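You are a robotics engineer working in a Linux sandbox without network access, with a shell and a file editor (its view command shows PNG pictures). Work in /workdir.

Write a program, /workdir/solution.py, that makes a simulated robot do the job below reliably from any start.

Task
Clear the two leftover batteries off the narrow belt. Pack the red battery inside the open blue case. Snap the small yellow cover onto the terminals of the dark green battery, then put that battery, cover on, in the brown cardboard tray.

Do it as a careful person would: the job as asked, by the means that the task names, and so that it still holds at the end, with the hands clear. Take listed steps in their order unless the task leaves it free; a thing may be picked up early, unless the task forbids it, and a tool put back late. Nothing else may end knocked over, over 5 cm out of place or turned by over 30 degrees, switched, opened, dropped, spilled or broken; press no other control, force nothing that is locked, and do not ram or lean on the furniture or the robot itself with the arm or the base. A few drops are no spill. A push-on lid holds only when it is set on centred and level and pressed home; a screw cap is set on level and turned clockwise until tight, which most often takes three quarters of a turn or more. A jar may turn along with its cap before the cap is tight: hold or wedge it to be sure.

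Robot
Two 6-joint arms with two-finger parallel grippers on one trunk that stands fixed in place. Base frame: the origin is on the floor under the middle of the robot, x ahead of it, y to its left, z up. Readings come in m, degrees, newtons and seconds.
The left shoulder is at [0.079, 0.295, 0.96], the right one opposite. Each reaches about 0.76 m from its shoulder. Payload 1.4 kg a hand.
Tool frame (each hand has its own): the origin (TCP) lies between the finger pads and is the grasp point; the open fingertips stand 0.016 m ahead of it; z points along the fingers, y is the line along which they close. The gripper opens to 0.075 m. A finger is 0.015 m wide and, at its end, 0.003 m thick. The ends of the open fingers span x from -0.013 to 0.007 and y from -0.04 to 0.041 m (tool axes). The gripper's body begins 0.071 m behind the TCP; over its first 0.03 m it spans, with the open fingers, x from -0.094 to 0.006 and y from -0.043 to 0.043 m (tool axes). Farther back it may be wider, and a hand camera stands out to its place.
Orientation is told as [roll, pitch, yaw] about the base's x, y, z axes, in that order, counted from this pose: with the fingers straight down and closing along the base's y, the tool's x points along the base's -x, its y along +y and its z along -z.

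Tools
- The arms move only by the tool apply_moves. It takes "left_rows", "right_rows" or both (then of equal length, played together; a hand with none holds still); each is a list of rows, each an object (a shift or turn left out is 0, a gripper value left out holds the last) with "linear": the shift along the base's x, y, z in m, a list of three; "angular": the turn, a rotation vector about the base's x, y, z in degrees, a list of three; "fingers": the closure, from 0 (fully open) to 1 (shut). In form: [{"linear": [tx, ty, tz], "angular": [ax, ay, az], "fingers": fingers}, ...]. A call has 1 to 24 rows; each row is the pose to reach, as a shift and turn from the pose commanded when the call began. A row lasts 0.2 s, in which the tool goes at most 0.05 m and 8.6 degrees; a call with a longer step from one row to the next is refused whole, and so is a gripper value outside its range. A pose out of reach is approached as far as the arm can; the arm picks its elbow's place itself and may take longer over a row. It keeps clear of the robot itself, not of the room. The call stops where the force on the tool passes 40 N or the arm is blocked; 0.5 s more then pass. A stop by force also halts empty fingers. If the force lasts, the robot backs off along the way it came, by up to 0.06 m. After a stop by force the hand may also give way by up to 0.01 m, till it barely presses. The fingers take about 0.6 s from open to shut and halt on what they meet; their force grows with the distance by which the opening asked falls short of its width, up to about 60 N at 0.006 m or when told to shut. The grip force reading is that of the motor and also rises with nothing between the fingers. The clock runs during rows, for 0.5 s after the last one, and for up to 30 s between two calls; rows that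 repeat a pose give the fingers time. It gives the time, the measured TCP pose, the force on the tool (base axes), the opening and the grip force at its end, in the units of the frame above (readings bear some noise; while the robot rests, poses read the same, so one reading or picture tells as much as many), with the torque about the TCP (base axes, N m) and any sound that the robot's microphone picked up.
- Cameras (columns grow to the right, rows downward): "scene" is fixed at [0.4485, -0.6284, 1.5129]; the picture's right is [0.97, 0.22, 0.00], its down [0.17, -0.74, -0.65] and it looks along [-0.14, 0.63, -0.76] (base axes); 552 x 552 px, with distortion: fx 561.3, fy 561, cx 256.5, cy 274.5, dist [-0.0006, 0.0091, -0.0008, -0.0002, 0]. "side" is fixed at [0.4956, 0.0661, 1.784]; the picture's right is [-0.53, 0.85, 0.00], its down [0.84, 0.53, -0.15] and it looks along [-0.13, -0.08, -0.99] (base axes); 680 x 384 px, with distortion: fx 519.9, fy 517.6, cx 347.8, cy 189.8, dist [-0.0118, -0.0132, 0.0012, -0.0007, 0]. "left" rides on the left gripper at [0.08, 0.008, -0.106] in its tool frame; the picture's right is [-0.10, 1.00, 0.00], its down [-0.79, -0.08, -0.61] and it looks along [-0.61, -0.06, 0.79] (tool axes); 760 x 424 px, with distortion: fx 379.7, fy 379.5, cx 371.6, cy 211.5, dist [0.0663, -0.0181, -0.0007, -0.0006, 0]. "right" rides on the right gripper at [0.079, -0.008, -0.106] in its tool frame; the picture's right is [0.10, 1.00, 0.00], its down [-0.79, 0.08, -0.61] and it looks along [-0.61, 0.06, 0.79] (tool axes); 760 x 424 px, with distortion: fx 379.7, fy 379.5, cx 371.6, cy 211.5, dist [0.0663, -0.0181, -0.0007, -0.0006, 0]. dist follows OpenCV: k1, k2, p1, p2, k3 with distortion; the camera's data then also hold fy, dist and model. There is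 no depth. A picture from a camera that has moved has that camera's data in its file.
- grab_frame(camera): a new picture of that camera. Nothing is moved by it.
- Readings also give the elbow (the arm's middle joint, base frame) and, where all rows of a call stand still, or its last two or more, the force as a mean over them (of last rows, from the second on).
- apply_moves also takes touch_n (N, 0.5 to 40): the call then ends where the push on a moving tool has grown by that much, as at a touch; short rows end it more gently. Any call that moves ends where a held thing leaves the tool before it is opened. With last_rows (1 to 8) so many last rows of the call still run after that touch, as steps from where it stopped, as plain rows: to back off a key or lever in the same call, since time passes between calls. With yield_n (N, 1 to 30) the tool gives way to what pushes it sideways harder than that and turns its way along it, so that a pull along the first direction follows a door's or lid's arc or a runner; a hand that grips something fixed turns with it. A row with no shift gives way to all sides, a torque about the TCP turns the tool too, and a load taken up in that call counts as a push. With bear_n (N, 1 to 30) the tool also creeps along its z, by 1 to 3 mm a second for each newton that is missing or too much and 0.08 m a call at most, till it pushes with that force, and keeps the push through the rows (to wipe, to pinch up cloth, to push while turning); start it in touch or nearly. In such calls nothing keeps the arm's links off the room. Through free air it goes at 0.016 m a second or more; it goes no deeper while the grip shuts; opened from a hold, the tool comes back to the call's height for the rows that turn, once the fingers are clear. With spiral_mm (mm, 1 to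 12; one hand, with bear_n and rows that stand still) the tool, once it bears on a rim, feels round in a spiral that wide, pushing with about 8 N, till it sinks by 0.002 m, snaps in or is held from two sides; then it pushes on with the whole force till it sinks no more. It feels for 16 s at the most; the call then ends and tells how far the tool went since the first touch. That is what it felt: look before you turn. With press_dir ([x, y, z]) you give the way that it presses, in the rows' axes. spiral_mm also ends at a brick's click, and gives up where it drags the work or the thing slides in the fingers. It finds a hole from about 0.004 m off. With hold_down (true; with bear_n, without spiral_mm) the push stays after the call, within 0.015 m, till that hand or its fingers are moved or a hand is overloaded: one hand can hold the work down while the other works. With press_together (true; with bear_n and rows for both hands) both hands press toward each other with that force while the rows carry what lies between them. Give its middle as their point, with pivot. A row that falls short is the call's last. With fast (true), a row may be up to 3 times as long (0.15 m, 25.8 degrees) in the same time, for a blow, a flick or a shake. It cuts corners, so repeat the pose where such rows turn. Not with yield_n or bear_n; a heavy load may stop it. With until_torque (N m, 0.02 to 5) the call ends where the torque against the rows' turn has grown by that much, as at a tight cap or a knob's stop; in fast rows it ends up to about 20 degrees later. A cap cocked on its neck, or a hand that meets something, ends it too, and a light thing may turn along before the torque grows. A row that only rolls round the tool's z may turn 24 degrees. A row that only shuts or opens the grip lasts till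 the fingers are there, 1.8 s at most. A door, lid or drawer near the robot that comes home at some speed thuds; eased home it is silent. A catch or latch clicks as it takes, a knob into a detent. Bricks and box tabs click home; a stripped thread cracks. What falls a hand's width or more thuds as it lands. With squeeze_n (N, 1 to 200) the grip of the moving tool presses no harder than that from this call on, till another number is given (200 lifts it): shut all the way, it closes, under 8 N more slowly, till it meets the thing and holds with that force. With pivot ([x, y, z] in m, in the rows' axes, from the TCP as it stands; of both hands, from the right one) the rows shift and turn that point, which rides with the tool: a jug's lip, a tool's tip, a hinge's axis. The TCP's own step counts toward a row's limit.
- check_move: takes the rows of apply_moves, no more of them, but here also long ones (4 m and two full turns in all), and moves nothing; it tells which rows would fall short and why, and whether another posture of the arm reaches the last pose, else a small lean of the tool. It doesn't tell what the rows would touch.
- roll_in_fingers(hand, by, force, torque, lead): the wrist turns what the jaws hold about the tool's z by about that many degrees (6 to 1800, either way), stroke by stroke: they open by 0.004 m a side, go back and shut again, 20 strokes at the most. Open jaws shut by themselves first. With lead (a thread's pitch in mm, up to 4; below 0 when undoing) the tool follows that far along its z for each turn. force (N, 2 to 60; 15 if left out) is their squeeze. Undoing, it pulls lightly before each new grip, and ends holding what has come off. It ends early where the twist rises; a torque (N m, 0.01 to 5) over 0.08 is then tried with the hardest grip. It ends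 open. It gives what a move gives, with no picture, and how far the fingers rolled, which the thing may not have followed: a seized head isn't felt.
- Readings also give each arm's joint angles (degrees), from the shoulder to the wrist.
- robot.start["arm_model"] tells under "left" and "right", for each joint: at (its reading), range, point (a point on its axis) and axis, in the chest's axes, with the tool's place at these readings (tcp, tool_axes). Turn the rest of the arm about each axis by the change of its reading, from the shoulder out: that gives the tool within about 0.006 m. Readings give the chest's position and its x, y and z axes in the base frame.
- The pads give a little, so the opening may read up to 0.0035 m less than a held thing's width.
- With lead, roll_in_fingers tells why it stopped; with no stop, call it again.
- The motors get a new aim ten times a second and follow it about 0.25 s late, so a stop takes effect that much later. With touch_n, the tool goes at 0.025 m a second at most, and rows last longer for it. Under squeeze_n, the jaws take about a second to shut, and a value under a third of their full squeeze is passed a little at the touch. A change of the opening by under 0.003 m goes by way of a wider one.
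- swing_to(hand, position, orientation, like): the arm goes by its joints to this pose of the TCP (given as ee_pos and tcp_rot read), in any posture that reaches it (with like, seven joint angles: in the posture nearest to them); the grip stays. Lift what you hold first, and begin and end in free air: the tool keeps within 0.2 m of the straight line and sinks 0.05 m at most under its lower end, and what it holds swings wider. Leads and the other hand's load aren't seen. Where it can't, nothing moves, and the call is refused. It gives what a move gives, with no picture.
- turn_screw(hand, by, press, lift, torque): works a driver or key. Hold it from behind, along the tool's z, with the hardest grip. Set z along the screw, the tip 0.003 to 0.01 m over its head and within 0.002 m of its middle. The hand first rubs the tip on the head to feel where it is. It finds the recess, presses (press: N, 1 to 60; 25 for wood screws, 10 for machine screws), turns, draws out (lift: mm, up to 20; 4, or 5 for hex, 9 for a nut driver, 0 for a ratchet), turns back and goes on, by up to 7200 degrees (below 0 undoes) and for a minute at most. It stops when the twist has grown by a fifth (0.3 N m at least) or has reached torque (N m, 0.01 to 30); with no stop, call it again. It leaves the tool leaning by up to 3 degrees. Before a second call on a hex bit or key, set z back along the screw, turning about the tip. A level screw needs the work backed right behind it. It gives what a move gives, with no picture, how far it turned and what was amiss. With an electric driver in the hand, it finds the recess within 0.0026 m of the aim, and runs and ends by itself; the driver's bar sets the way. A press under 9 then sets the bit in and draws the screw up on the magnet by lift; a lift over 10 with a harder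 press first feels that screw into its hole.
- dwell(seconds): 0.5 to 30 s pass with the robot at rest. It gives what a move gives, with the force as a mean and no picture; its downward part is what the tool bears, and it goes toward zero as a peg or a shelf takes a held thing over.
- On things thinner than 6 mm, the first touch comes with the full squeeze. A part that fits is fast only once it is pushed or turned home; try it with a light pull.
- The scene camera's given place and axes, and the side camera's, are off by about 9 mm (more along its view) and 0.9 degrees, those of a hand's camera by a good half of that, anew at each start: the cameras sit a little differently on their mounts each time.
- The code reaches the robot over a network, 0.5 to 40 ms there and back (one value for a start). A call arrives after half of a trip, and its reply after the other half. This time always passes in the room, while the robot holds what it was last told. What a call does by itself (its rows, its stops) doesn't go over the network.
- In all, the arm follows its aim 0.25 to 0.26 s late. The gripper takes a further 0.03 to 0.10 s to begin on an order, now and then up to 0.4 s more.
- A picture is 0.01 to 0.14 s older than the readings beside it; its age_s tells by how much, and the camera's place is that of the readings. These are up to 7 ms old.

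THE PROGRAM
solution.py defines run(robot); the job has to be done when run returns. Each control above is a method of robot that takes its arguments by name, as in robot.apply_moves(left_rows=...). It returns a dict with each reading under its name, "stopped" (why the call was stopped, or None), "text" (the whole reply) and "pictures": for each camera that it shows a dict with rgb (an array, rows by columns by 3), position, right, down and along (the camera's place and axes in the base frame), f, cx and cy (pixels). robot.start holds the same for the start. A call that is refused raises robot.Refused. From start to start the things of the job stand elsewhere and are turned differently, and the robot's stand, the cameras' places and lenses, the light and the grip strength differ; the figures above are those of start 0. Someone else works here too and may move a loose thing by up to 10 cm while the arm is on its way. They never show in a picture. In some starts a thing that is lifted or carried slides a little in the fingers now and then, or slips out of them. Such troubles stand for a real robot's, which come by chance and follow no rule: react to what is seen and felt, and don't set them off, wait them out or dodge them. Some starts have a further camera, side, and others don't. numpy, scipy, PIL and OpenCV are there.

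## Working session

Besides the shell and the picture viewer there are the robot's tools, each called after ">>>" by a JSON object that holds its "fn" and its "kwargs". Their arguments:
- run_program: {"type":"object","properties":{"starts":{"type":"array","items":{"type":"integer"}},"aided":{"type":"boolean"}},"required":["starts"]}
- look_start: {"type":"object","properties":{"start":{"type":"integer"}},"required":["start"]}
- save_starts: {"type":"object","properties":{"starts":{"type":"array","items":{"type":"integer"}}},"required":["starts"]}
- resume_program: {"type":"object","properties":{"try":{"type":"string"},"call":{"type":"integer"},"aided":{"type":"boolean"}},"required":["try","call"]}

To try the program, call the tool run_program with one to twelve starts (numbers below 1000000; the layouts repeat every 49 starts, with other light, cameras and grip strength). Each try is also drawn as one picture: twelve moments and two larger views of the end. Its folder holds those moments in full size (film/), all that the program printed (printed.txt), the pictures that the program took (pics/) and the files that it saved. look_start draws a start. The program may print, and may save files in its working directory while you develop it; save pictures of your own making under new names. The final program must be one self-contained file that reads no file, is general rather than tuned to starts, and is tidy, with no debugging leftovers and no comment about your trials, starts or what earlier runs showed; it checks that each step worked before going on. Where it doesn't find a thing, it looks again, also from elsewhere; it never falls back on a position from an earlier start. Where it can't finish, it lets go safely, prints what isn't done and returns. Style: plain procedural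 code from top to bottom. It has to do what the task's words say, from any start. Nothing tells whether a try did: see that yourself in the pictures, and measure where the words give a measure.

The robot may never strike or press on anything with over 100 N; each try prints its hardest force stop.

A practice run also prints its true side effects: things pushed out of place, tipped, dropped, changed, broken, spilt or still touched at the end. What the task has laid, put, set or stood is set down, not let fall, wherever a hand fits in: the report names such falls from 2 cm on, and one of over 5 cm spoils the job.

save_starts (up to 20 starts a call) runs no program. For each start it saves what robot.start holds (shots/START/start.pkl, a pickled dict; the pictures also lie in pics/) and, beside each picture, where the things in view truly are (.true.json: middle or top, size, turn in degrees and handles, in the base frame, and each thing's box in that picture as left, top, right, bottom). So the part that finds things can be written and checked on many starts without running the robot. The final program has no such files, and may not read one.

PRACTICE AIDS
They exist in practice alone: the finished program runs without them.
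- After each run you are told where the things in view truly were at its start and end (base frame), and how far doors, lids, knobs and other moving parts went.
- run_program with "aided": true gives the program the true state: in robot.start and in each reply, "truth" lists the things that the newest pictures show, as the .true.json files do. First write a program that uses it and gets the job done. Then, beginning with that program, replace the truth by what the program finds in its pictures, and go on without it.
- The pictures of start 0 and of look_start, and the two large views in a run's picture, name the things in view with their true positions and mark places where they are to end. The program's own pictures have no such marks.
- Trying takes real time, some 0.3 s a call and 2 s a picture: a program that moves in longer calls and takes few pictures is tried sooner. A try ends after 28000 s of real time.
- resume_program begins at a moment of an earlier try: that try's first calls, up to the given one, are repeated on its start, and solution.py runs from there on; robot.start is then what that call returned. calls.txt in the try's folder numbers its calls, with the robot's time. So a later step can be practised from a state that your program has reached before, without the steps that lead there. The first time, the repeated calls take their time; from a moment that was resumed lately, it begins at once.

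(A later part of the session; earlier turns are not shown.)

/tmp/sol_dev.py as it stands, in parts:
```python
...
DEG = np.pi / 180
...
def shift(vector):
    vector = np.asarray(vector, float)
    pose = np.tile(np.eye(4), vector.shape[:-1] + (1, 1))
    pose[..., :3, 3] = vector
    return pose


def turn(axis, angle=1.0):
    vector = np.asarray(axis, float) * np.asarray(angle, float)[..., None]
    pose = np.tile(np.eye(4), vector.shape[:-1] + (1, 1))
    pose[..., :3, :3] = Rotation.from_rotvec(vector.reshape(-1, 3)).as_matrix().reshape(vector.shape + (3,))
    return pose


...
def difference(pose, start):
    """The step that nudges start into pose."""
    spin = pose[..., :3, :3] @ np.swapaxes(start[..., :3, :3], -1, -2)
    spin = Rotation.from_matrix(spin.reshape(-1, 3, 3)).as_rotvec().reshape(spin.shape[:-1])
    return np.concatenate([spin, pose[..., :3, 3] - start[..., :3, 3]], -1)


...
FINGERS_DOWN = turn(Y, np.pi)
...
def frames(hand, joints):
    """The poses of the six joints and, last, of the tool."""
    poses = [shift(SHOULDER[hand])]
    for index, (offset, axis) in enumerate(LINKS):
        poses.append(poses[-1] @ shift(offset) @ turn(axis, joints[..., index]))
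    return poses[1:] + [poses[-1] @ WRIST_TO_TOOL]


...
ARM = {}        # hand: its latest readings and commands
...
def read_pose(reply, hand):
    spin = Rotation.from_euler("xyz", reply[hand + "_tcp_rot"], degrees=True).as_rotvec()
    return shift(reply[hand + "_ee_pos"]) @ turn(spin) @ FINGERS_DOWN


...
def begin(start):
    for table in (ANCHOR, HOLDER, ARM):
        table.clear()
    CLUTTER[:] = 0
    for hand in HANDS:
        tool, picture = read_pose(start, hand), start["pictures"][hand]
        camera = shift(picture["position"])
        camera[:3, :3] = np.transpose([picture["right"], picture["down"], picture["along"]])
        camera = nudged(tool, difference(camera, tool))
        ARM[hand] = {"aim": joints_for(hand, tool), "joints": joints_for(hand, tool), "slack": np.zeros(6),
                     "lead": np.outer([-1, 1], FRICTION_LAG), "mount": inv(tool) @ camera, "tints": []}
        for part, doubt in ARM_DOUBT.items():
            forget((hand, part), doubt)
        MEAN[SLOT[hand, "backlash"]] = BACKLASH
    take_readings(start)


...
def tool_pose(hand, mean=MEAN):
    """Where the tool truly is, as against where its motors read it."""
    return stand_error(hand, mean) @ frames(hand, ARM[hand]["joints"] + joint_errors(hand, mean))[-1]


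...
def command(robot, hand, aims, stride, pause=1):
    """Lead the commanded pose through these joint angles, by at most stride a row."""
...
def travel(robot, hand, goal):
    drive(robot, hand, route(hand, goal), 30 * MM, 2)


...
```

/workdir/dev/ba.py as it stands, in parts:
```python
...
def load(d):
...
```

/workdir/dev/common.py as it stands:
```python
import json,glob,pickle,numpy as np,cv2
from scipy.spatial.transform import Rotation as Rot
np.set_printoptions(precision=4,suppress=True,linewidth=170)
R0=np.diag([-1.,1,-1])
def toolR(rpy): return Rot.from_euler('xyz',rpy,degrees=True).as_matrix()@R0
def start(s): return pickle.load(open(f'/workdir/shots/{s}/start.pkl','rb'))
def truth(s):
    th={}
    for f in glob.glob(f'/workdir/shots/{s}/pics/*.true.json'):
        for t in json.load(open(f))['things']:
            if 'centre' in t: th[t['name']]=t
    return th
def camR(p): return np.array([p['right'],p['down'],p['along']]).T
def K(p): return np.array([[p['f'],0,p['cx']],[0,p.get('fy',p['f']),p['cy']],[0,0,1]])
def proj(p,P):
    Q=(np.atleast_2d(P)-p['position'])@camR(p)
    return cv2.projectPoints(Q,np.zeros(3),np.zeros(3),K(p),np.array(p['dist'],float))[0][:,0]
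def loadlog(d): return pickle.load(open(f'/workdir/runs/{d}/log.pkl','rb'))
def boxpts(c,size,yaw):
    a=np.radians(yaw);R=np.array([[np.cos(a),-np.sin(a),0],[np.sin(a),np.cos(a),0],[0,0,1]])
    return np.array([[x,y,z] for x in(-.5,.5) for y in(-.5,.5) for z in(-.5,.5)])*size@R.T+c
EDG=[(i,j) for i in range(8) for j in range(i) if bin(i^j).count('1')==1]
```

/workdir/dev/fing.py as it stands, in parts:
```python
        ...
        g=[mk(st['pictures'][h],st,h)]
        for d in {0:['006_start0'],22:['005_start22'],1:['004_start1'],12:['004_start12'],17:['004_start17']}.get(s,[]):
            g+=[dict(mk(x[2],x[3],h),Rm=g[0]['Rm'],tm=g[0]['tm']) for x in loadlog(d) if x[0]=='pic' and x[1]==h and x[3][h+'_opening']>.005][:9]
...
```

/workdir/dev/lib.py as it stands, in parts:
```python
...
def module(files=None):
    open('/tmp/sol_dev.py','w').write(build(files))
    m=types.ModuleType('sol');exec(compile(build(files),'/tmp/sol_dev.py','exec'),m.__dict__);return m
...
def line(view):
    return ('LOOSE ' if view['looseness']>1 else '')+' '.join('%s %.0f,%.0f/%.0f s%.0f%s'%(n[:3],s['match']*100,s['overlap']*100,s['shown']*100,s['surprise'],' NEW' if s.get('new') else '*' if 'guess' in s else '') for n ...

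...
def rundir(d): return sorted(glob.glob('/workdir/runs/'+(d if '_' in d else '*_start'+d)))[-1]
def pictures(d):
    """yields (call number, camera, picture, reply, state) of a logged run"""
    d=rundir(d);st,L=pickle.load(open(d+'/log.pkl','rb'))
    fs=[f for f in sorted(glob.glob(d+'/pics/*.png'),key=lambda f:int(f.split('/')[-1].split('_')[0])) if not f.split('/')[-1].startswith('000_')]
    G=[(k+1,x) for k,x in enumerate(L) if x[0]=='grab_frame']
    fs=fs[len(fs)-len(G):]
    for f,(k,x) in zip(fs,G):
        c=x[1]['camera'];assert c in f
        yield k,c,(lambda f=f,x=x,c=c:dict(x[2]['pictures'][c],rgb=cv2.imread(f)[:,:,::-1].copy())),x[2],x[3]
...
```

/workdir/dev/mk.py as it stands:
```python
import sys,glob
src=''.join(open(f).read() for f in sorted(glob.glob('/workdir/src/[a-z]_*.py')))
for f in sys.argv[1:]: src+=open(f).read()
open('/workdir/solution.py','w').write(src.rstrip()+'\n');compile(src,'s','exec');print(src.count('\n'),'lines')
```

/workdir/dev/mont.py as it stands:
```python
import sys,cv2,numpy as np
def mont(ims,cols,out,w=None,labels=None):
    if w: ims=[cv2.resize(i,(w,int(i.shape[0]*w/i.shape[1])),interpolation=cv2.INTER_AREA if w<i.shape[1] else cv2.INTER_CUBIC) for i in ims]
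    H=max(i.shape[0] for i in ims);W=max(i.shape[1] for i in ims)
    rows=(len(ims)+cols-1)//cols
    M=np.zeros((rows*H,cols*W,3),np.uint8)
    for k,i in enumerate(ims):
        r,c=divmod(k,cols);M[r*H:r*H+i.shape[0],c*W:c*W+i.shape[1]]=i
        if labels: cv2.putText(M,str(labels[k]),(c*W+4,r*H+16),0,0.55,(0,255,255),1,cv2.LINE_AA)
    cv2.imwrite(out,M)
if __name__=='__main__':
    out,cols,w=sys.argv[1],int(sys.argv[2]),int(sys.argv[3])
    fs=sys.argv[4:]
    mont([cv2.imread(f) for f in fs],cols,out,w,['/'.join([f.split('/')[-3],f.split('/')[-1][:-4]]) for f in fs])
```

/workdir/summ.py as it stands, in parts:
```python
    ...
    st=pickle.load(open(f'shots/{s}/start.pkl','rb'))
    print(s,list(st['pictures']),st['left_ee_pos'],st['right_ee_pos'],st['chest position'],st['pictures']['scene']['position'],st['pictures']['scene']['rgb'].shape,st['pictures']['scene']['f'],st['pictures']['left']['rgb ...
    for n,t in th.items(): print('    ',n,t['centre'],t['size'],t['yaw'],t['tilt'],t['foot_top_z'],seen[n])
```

View /workdir/dev/m.png

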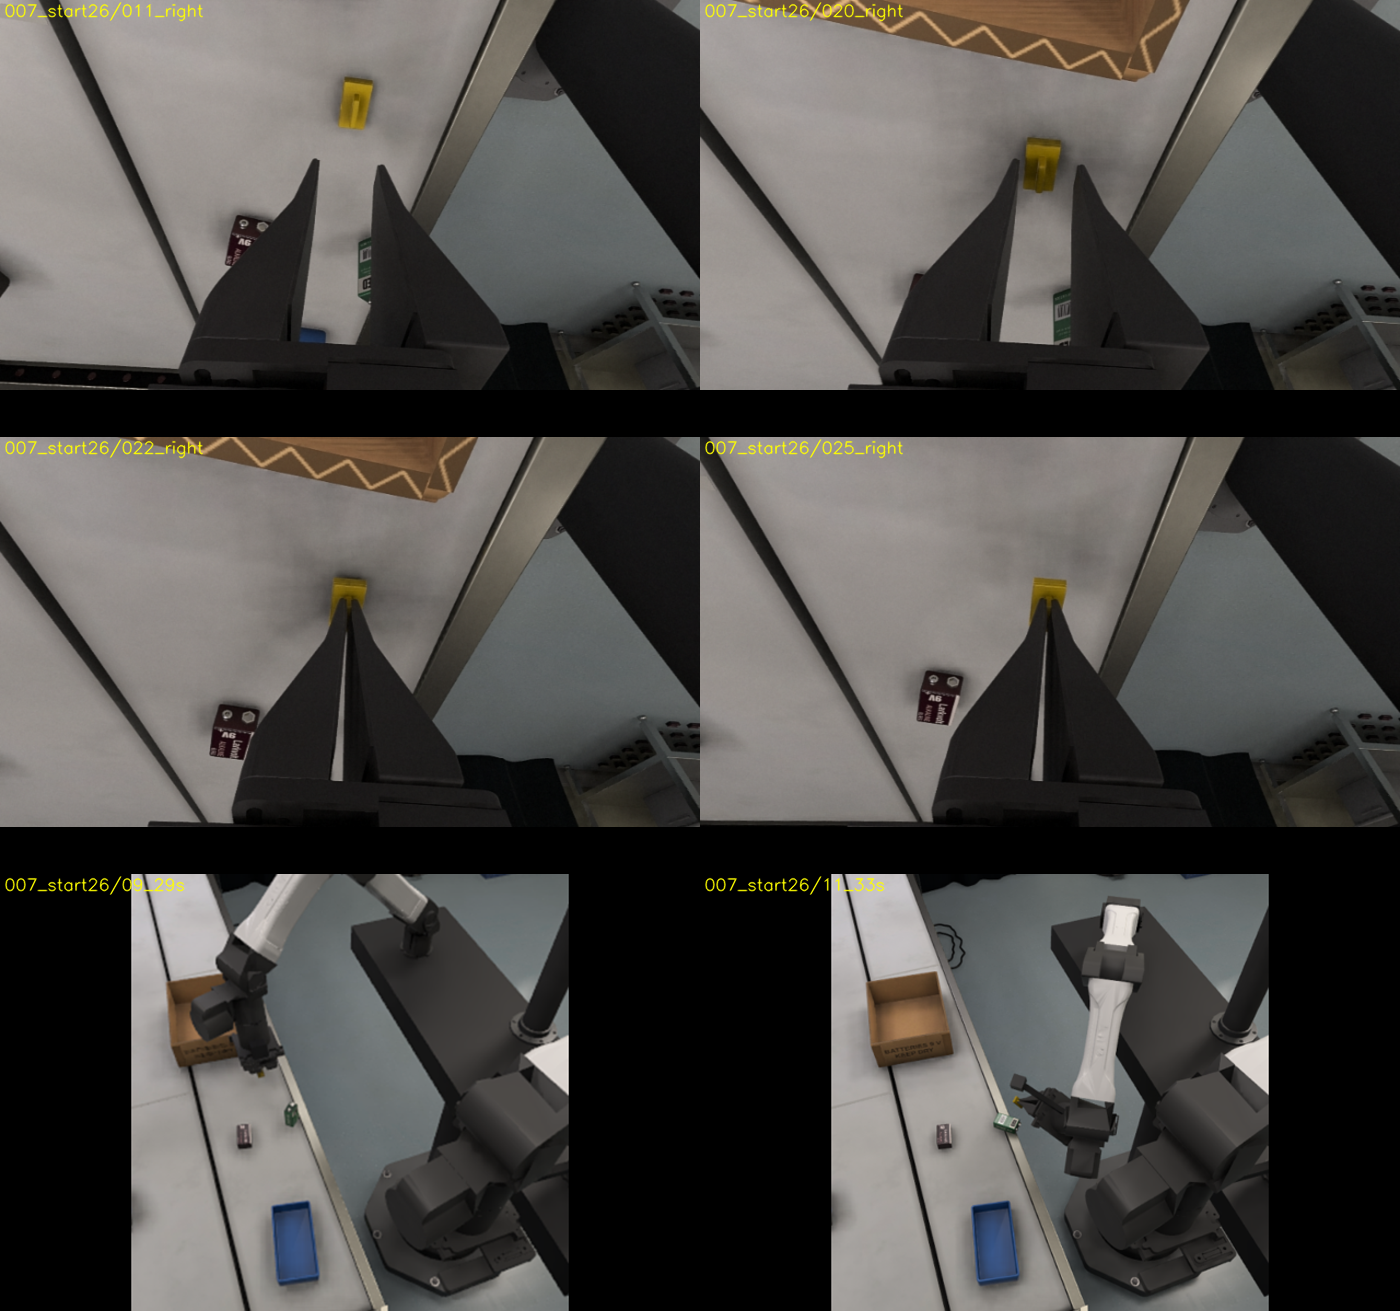

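```bash
cd /workdir/dev; cat > xh.py <<'EOF'
def aim(x,y,z,yaw=0,tilt=0): return shift([x,y,z])@turn(Z,yaw*DEG)@turn(Y,-tilt*DEG)@FINGERS_DOWN
def rep(tag,h,goal):
    d=difference(tool_pose(h),goal);print(tag,'miss',d[3:]*1e3,d[:3]/DEG,'lag',((ARM[h]['aim']-ARM[h]['joints'])/DEG).round(2).tolist())
def tr(robot,*names):
    print('      truth',[(lambda t:t and (t['centre'],t['yaw'],t['tilt']))(robot.truth.get(n)) for n in names])
EOF
cat > x2.py <<'EOF'
def run(robot):
    begin(robot.start);h='right'
    travel(robot,'left',aim(.3,.36,.98))
    travel(robot,h,aim(.47,-.08,.86,40,14))
    a=ARM[h]['aim'].copy();way=np.array([.5,1,-1,1,1,1])*DEG;out=[]
    for d in [0]*3+[.1]*20+[0]*3+[-.1]*30+[0]*3+[.1]*25+[-.5]*8+[0]*2+[.5]*8+[0]*2+[-3,0,0,3,0,0]:
        a=a+d*way;r=command(robot,h,[a],.01,0);out.append(np.r_[r['time'],a,ARM[h]['joints'],r[h+'_ft_force'],r[h+'_torque']])
    np.save('id.npy',out)
EOF
python3 mk.py xh.py x2.py foot.py
```

```text
852 lines
```

>>> {"fn": "run_program", "kwargs": {"starts": [26,0,14,19], "aided": true}}

```text
start 26: the program ran to its end; ended at 88 s after 112 calls; force stops 0; side effects: none; picture: runs/008_start26/film.png
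truly, at the start (base frame, m): block battery middle [0.531, -0.025, 0.744], turned -12.0 degrees; blue battery case top [0.502, 0.207, 0.738], turned -101.0 degrees; used battery middle [0.435, -0.032, 0.759], turned 46.0 degrees; shipping tray top [0.533, -0.336, 0.739], turned 85.0 degrees; terminal cover middle [0.47, -0.15, 0.741], turned -90.0 degrees; battery case middle [0.502, 0.207, 0.748], turned -101.0 degrees; shipping tray middle [0.533, -0.336, 0.77], turned 85.0 degrees
truly, at the end (base frame, m): block battery middle [0.531, -0.025, 0.744], turned -12.0 degrees; blue battery case top [0.502, 0.207, 0.738], turned -101.0 degrees; used battery middle [0.435, -0.032, 0.759], turned 46.0 degrees; shipping tray top [0.533, -0.336, 0.739], turned 85.0 degrees; terminal cover middle [0.47, -0.15, 0.741], turned -90.0 degrees; shipping tray middle [0.533, -0.336, 0.77], turned 85.0 degrees; battery case middle [0.502, 0.207, 0.748], turned -101.0 degrees; tape measure middle [0.766, 0.05, 0.768], turned -90.0 degrees
calls 112 pics 0 cpu 1

start 0: the program ran to its end; ended at 85 s after 112 calls; force stops 0; side effects: none; picture: runs/008_start0/film.png
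truly, at the start (base frame, m): block battery middle [0.483, 0.078, 0.744], turned 78.0 degrees; blue battery case top [0.448, 0.31, 0.738], turned 75.0 degrees; used battery middle [0.432, 0.109, 0.759], turned 100.0 degrees; shipping tray top [0.47, -0.254, 0.739], turned -89.0 degrees; terminal cover middle [0.42, -0.05, 0.741], turned -90.0 degrees; battery case middle [0.448, 0.31, 0.748], turned 75.0 degrees; shipping tray middle [0.47, -0.254, 0.77], turned -89.0 degrees; tape measure middle [0.65, -0.04, 0.768], turned -90.0 degrees
truly, at the end (base frame, m): block battery middle [0.483, 0.078, 0.744], turned 78.0 degrees; blue battery case top [0.448, 0.31, 0.738], turned 75.0 degrees; used battery middle [0.432, 0.109, 0.759], turned 100.0 degrees; shipping tray top [0.47, -0.254, 0.739], turned -89.0 degrees; terminal cover middle [0.42, -0.05, 0.741], turned -90.0 degrees; tape measure middle [0.65, -0.04, 0.768], turned -90.0 degrees; shipping tray middle [0.47, -0.254, 0.77], turned -89.0 degrees; battery case middle [0.448, 0.31, 0.748], turned 75.0 degrees
calls 112 pics 0 cpu 1

start 14: the program ran to its end; ended at 86 s after 112 calls; force stops 0; side effects: none; picture: runs/008_start14/film.png
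truly, at the start (base frame, m): block battery middle [0.494, 0.052, 0.744], turned 25.0 degrees; blue battery case top [0.5, 0.262, 0.738], turned 34.0 degrees; used battery middle [0.452, -0.055, 0.759], turned 2.0 degrees; shipping tray top [0.495, -0.336, 0.74], turned -106.0 degrees; terminal cover middle [0.47, -0.1, 0.741], turned -90.0 degrees; shipping tray middle [0.495, -0.336, 0.771], turned -106.0 degrees; battery case middle [0.5, 0.262, 0.748], turned 34.0 degrees
truly, at the end (base frame, m): block battery middle [0.494, 0.052, 0.744], turned 25.0 degrees; blue battery case top [0.5, 0.262, 0.738], turned 34.0 degrees; used battery middle [0.452, -0.055, 0.759], turned 2.0 degrees; shipping tray top [0.495, -0.336, 0.74], turned -106.0 degrees; terminal cover middle [0.47, -0.1, 0.741], turned -90.0 degrees; tape measure middle [0.7, 0.051, 0.768], turned -90.0 degrees; shipping tray middle [0.495, -0.336, 0.771], turned -106.0 degrees; battery case middle [0.5, 0.262, 0.748], turned 34.0 degrees
calls 112 pics 0 cpu 1

start 19: the program ran to its end; ended at 87 s after 112 calls; force stops 0; side effects: none; picture: runs/008_start19/film.png
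truly, at the start (base frame, m): block battery middle [0.532, 0.109, 0.744], turned -48.0 degrees; blue battery case top [0.507, 0.296, 0.738], turned 163.0 degrees; used battery middle [0.504, 0.015, 0.759], turned -58.0 degrees; shipping tray top [0.501, -0.271, 0.74], turned 6.0 degrees; terminal cover middle [0.47, -0.05, 0.741], turned -90.0 degrees; shipping tray middle [0.501, -0.271, 0.771], turned 6.0 degrees; battery case middle [0.507, 0.296, 0.748], turned 163.0 degrees
truly, at the end (base frame, m): block battery middle [0.532, 0.109, 0.744], turned -48.0 degrees; blue battery case top [0.507, 0.296, 0.738], turned 163.0 degrees; used battery middle [0.504, 0.015, 0.759], turned -58.0 degrees; shipping tray top [0.501, -0.271, 0.74], turned 6.0 degrees; terminal cover middle [0.47, -0.05, 0.741], turned -90.0 degrees; shipping tray middle [0.501, -0.271, 0.771], turned 6.0 degrees; tape measure middle [0.7, 0.067, 0.768], turned -90.0 degrees; battery case middle [0.507, 0.296, 0.748], turned 163.0 degrees
calls 112 pics 0 cpu 1
```

```bash
cd /workdir/dev; python3 -c "import matplotlib" ; cat > pl.py <<'EOF'
import numpy as np,cv2
def plot(series,w=480,h=240,title=''):
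    im=np.full((h,w,3),255,np.uint8);lo=min(np.min(s) for s in series);hi=max(np.max(s) for s in series)+1e-9
    step=10**np.floor(np.log10((hi-lo)/2))
    for g in np.arange(np.ceil(lo/step),hi/step)*step:
        y=int(h-5-(g-lo)/(hi-lo)*(h-10));cv2.line(im,(0,y),(w,y),(220,)*3);cv2.putText(im,'%.3g'%g,(0,y),0,.3,(0,0,0))
    for s,c in zip(series,[(200,0,0),(0,0,220),(0,150,0),(0,160,200),(150,0,150)]):
        p=np.c_[np.linspace(20,w-5,len(s)),h-5-(np.array(s)-lo)/(hi-lo)*(h-10)]
        cv2.polylines(im,[np.int32(p*16)],False,c,1,cv2.LINE_AA,4)
    cv2.putText(im,title,(40,14),0,.45,(0,0,0));return im
EOF
python3 - <<'EOF'
from lib import *
from pl import plot
ims=[]
for j in range(5):
  for s in(26,0,14):
    D=np.load(rundir(str(s))+'/id.npy');a=np.degrees(D[:,1+j]);q=np.degrees(D[:,7+j])
    ims.append(plot([a-a[0],q-a[0],a-q],title='start %d q%d'%(s,j+1)))
mont(ims,3,'m.png')
EOF
```

```text
Traceback (most recent call last):
  File "<string>", line 1, in <module>
    import matplotlib
ModuleNotFoundError: No module named 'matplotlib'
```

View /workdir/dev/m.png

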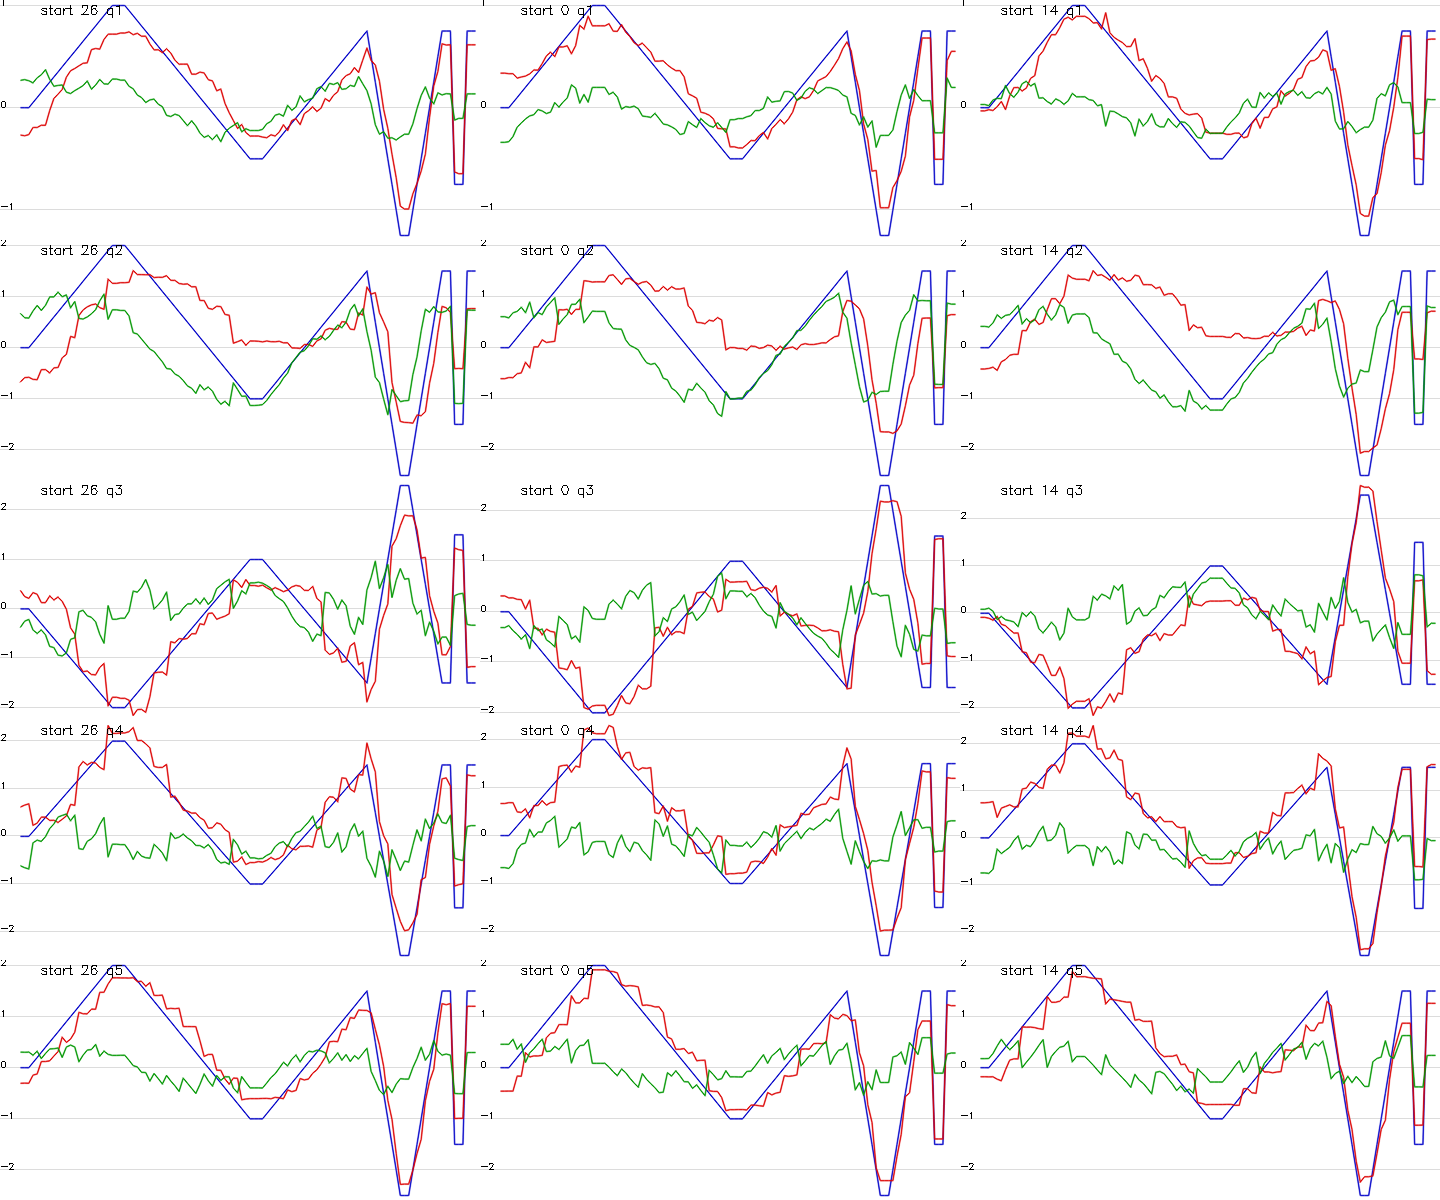

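```bash
cd /workdir/dev; python3 - <<'EOF'
from lib import *
from pl import plot
S=module();ims=[]
st,L=pickle.load(open(rundir('26')+'/log.pkl','rb'));D=np.load(rundir('26')+'/id.npy');L=L[-len(D):]
J=np.array([x[2]['right_joint angles'] for x in L])[:,[0,1,3,4,5,6]]
Q=np.degrees(D[:,7:13]);print(J[0],Q[0])
JJ=np.c_[J[:,0],J[:,1],J[:,2]-90,J[:,3]-90,J[:,4]-90,J[:,5]]
for j in range(6):
    sg=np.sign(np.corrcoef(JJ[:,j],Q[:,j])[0,1]);JJ[:,j]*=sg;print(j,sg,(JJ[:,j]-Q[:,j]).mean(),(JJ[:,j]-Q[:,j]).std())
    a=np.degrees(D[:,1+j]);ims.append(plot([a-a[0],Q[:,j]-a[0],JJ[:,j]-a[0]],title='q%d'%(j+1)))
d=np.array([S.difference(S.read_pose(x[2],'right'),S.frames('right',np.radians(q))[-1]) for x,q in zip(L,JJ)])*np.repeat([57.3,1e3],3);print(d.mean(0),d.std(0))
for x in L[20:36]: print(x[2]['right_ee_pos'],x[2]['right_tcp_rot'],x[2]['right_joint angles'],x[2]['right_elbow'],x[2]['left_ee_pos'],x[2]['left_tcp_rot'],x[2]['chest position'])
M=[]
for x in loadlog('004_start1'):
    if x[0]=='pic' and x[1]=='right':
        c=S.shift(x[2]['position']);c[:3,:3]=camR(x[2]);j=np.array(x[3]['right_joint angles'])[[0,1,3,4,5,6]]
        q=np.radians((j-[0,0,90,90,90,0])*[1,1,1,1,-1,-1])
        M.append([np.linalg.inv(S.read_pose(x[3],'right'))@c,np.linalg.inv(S.frames('right',q)[-1])@c])
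M=np.array(M);print((S.difference(M,M[0])*np.repeat([57.3,1e3],3)).std(0));print(x[2]['position'],x[2]['right']) if x[0]=='pic' else print(c)
mont(ims,3,'m.png')
EOF
```

```text
[ 28.2  43.8  70.6  51.9  87.1 -11.3] [ 28.1873  43.8148 -19.4081 -38.1065   2.913   11.375 ]
0 1.0 0.0009645881945212603 0.03256746258960799
1 1.0 0.005405746482488638 0.05234241914472889
2 1.0 -0.010004685807131026 0.09271589262810502
3 1.0 0.00916713543877434 0.07511132118132974
4 -1.0 -0.0015178167148093907 0.03818208546325274
5 -1.0 0.0012435114286238952 0.04572419805022906
[ 0.0036 -0.0031 -0.0018 -0.0005 -0.0034 -0.0009] [0.0395 0.0545 0.0502 0.2674 0.218  0.2863]
[0.4669, -0.0694, 0.8555] [1.5, -13.7, 42.9] [29.2, 45.3, 0.0, 69.0, 52.8, 85.4, -13.4] [0.2412, -0.1988, 1.1461] [0.2993, 0.3635, 0.9814] [0.7, -0.2, 0.0] [0.0001, 0.0, 0.9599]
[0.4659, -0.069, 0.8546] [1.8, -13.1, 43.0] [29.2, 45.8, 0.0, 68.3, 53.5, 85.2, -13.5] [0.2431, -0.198, 1.144] [0.2993, 0.3636, 0.9814] [0.7, -0.2, 0.0] [0.0001, 0.0, 0.9599]
[0.4657, -0.0687, 0.8545] [1.9, -13.2, 43.0] [29.2, 45.8, 0.0, 68.3, 53.5, 85.1, -13.5] [0.2431, -0.198, 1.144] [0.2993, 0.3636, 0.9813] [0.7, -0.2, 0.0] [0.0001, 0.0, 0.9599]
[0.4657, -0.0687, 0.8545] [1.9, -13.2, 43.0] [29.2, 45.8, 0.0, 68.3, 53.5, 85.1, -13.5] [0.2431, -0.198, 1.144] [0.2993, 0.3635, 0.9813] [0.7, -0.2, 0.0] [0.0001, 0.0, 0.9599]
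[0.4657, -0.0686, 0.8545] [1.9, -13.2, 43.0] [29.2, 45.9, 0.0, 68.3, 53.5, 85.1, -13.5] [0.2431, -0.198, 1.144] [0.2995, 0.3634, 0.9814] [0.7, -0.2, 0.0] [0.0001, 0.0, 0.9599]
[0.4657, -0.0686, 0.8545] [1.9, -13.2, 43.0] [29.2, 45.9, 0.0, 68.3, 53.5, 85.0, -13.5] [0.2431, -0.198, 1.144] [0.2995, 0.3634, 0.9814] [0.7, -0.2, 0.0] [0.0001, 0.0, 0.9599]
[0.4657, -0.0685, 0.8546] [1.9, -13.2, 43.0] [29.2, 45.9, 0.0, 68.3, 53.5, 85.0, -13.5] [0.2431, -0.198, 1.144] [0.2995, 0.3634, 0.9814] [0.7, -0.2, 0.0] [0.0001, 0.0, 0.9599]
[0.4665, -0.0683, 0.8542] [1.9, -13.2, 43.0] [29.2, 46.0, 0.0, 68.1, 53.6, 85.0, -13.5] [0.2431, -0.198, 1.143] [0.2995, 0.3634, 0.9814] [0.6, -0.2, 0.0] [0.0001, 0.0, 0.9599]
[0.4671, -0.068, 0.8543] [1.8, -13.4, 42.9] [29.2, 45.9, 0.0, 68.2, 53.3, 85.1, -13.4] [0.243, -0.1978, 1.144] [0.2995, 0.3634, 0.9814] [0.6, -0.2, 0.0] [0.0001, 0.0, 0.9599]
[0.4672, -0.0682, 0.8543] [1.8, -13.4, 42.9] [29.2, 45.9, 0.0, 68.2, 53.3, 85.1, -13.4] [0.243, -0.1978, 1.144] [0.2995, 0.3634, 0.9814] [0.6, -0.2, 0.0] [0.0001, 0.0, 0.9599]
[0.4678, -0.0681, 0.8546] [1.7, -13.5, 42.8] [29.1, 45.9, 0.0, 68.2, 53.2, 85.1, -13.4] [0.243, -0.1978, 1.144] [0.2995, 0.3634, 0.9814] [0.6, -0.2, 0.0] [0.0001, 0.0, 0.9599]
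[0.467, -0.0691, 0.8532] [1.8, -13.3, 42.8] [29.1, 45.9, 0.0, 68.5, 53.1, 85.1, -13.4] [0.243, -0.1978, 1.144] [0.2994, 0.3634, 0.9814] [0.6, -0.2, 0.0] [0.0001, 0.0, 0.9599]
[0.4669, -0.0704, 0.8515] [1.6, -13.2, 42.6] [29.0, 45.8, 0.0, 68.9, 52.7, 85.4, -13.2] [0.243, -0.1978, 1.144] [0.2994, 0.3634, 0.9814] [0.6, -0.2, 0.0] [0.0001, 0.0, 0.9599]
[0.4669, -0.0704, 0.8514] [1.6, -13.2, 42.6] [29.0, 45.9, 0.0, 68.9, 52.7, 85.4, -13.2] [0.243, -0.1978, 1.144] [0.2994, 0.3634, 0.9814] [0.6, -0.2, 0.0] [0.0001, 0.0, 0.9599]
[0.467, -0.0706, 0.8514] [1.6, -13.2, 42.6] [29.0, 45.9, 0.0, 68.9, 52.7, 85.4, -13.3] [0.243, -0.1978, 1.144] [0.2994, 0.3634, 0.9814] [0.6, -0.2, 0.0] [0.0001, 0.0, 0.9599]
[0.4671, -0.0709, 0.8514] [1.4, -13.1, 42.4] [29.1, 45.9, 0.0, 68.9, 52.7, 85.7, -13.1] [0.243, -0.1978, 1.144] [0.2994, 0.3634, 0.9814] [0.6, -0.2, 0.0] [0.0001, 0.0, 0.9599]
[[0.043  0.0636 0.0301 0.5905 0.8627 0.1594]
 [0.048  0.071  0.0452 0.5772 0.811  0.2083]]
[[-0.4566  0.8386  0.2973  0.3204]
 [ 0.829   0.2797  0.4844 -0.3495]
 [ 0.323   0.4675 -0.8229  1.0051]
 [ 0.      0.      0.      1.    ]]
```

View /workdir/dev/m.png

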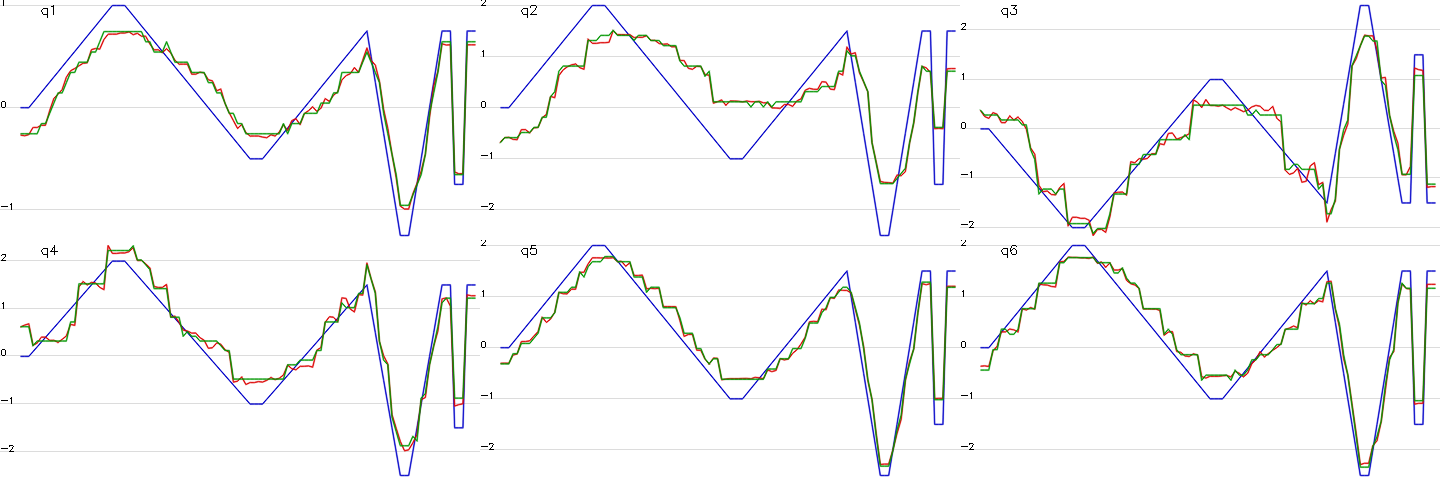

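```bash
cd /workdir/dev; python3 - <<'EOF'
from lib import *
from pl import plot
S=module();ims=[]
for s in('26','0','19'):
    D=np.load(rundir(s)+'/id.npy');A=S.frames('right',D[:,1:7])[-1];Q=S.frames('right',D[:,7:13])[-1]
    R=S.turn(S.Z,-D[0,1]);A=R@A;Q=R@Q
    for j in range(3): ims.append(plot([(A[:,j,3]-A[0,j,3])*1e3,(Q[:,j,3]-A[0,j,3])*1e3,(A-Q)[:,j,3]*1e3],title=s+' '+['radial','tang','z'][j]))
for d in('004_start1','005_start22'):
  M=[]
  for x in loadlog(d):
    if x[0]=='pic' and x[1]=='right':
        c=S.shift(x[2]['position']);c[:3,:3]=camR(x[2]);M.append(np.linalg.inv(S.read_pose(x[3],'right'))@c)
  M=np.array(M);print((S.difference(M,M[0])*np.repeat([57.3,1e3],3))[:,3:5].round(1).T)
mont(ims,3,'m.png')
EOF
```

```text
[[ 0.   0.1  0.2  0.3  0.3  0.4  0.6 -1.1 -0.7 -0.9 -0.7 -0.9 -0.5 -0.7 -1.1 -0.9  1.1  0.3 -0.3 -0.6 -0.6 -0.9 -1.  -0.  -1.  -0.4]
 [ 0.   0.1  0.3 -0.1 -0.3 -0.1  0.1 -1.  -1.8 -1.4  0.  -1.5 -0.  -1.2 -1.2 -1.9 -1.1 -0.3  0.1 -2.3 -2.  -1.8 -1.5 -2.3 -1.   0.3]]
[[ 0.  -0.   0.   0.2  0.1]
 [ 0.  -0.4 -0.2 -0.1 -0.2]]
```

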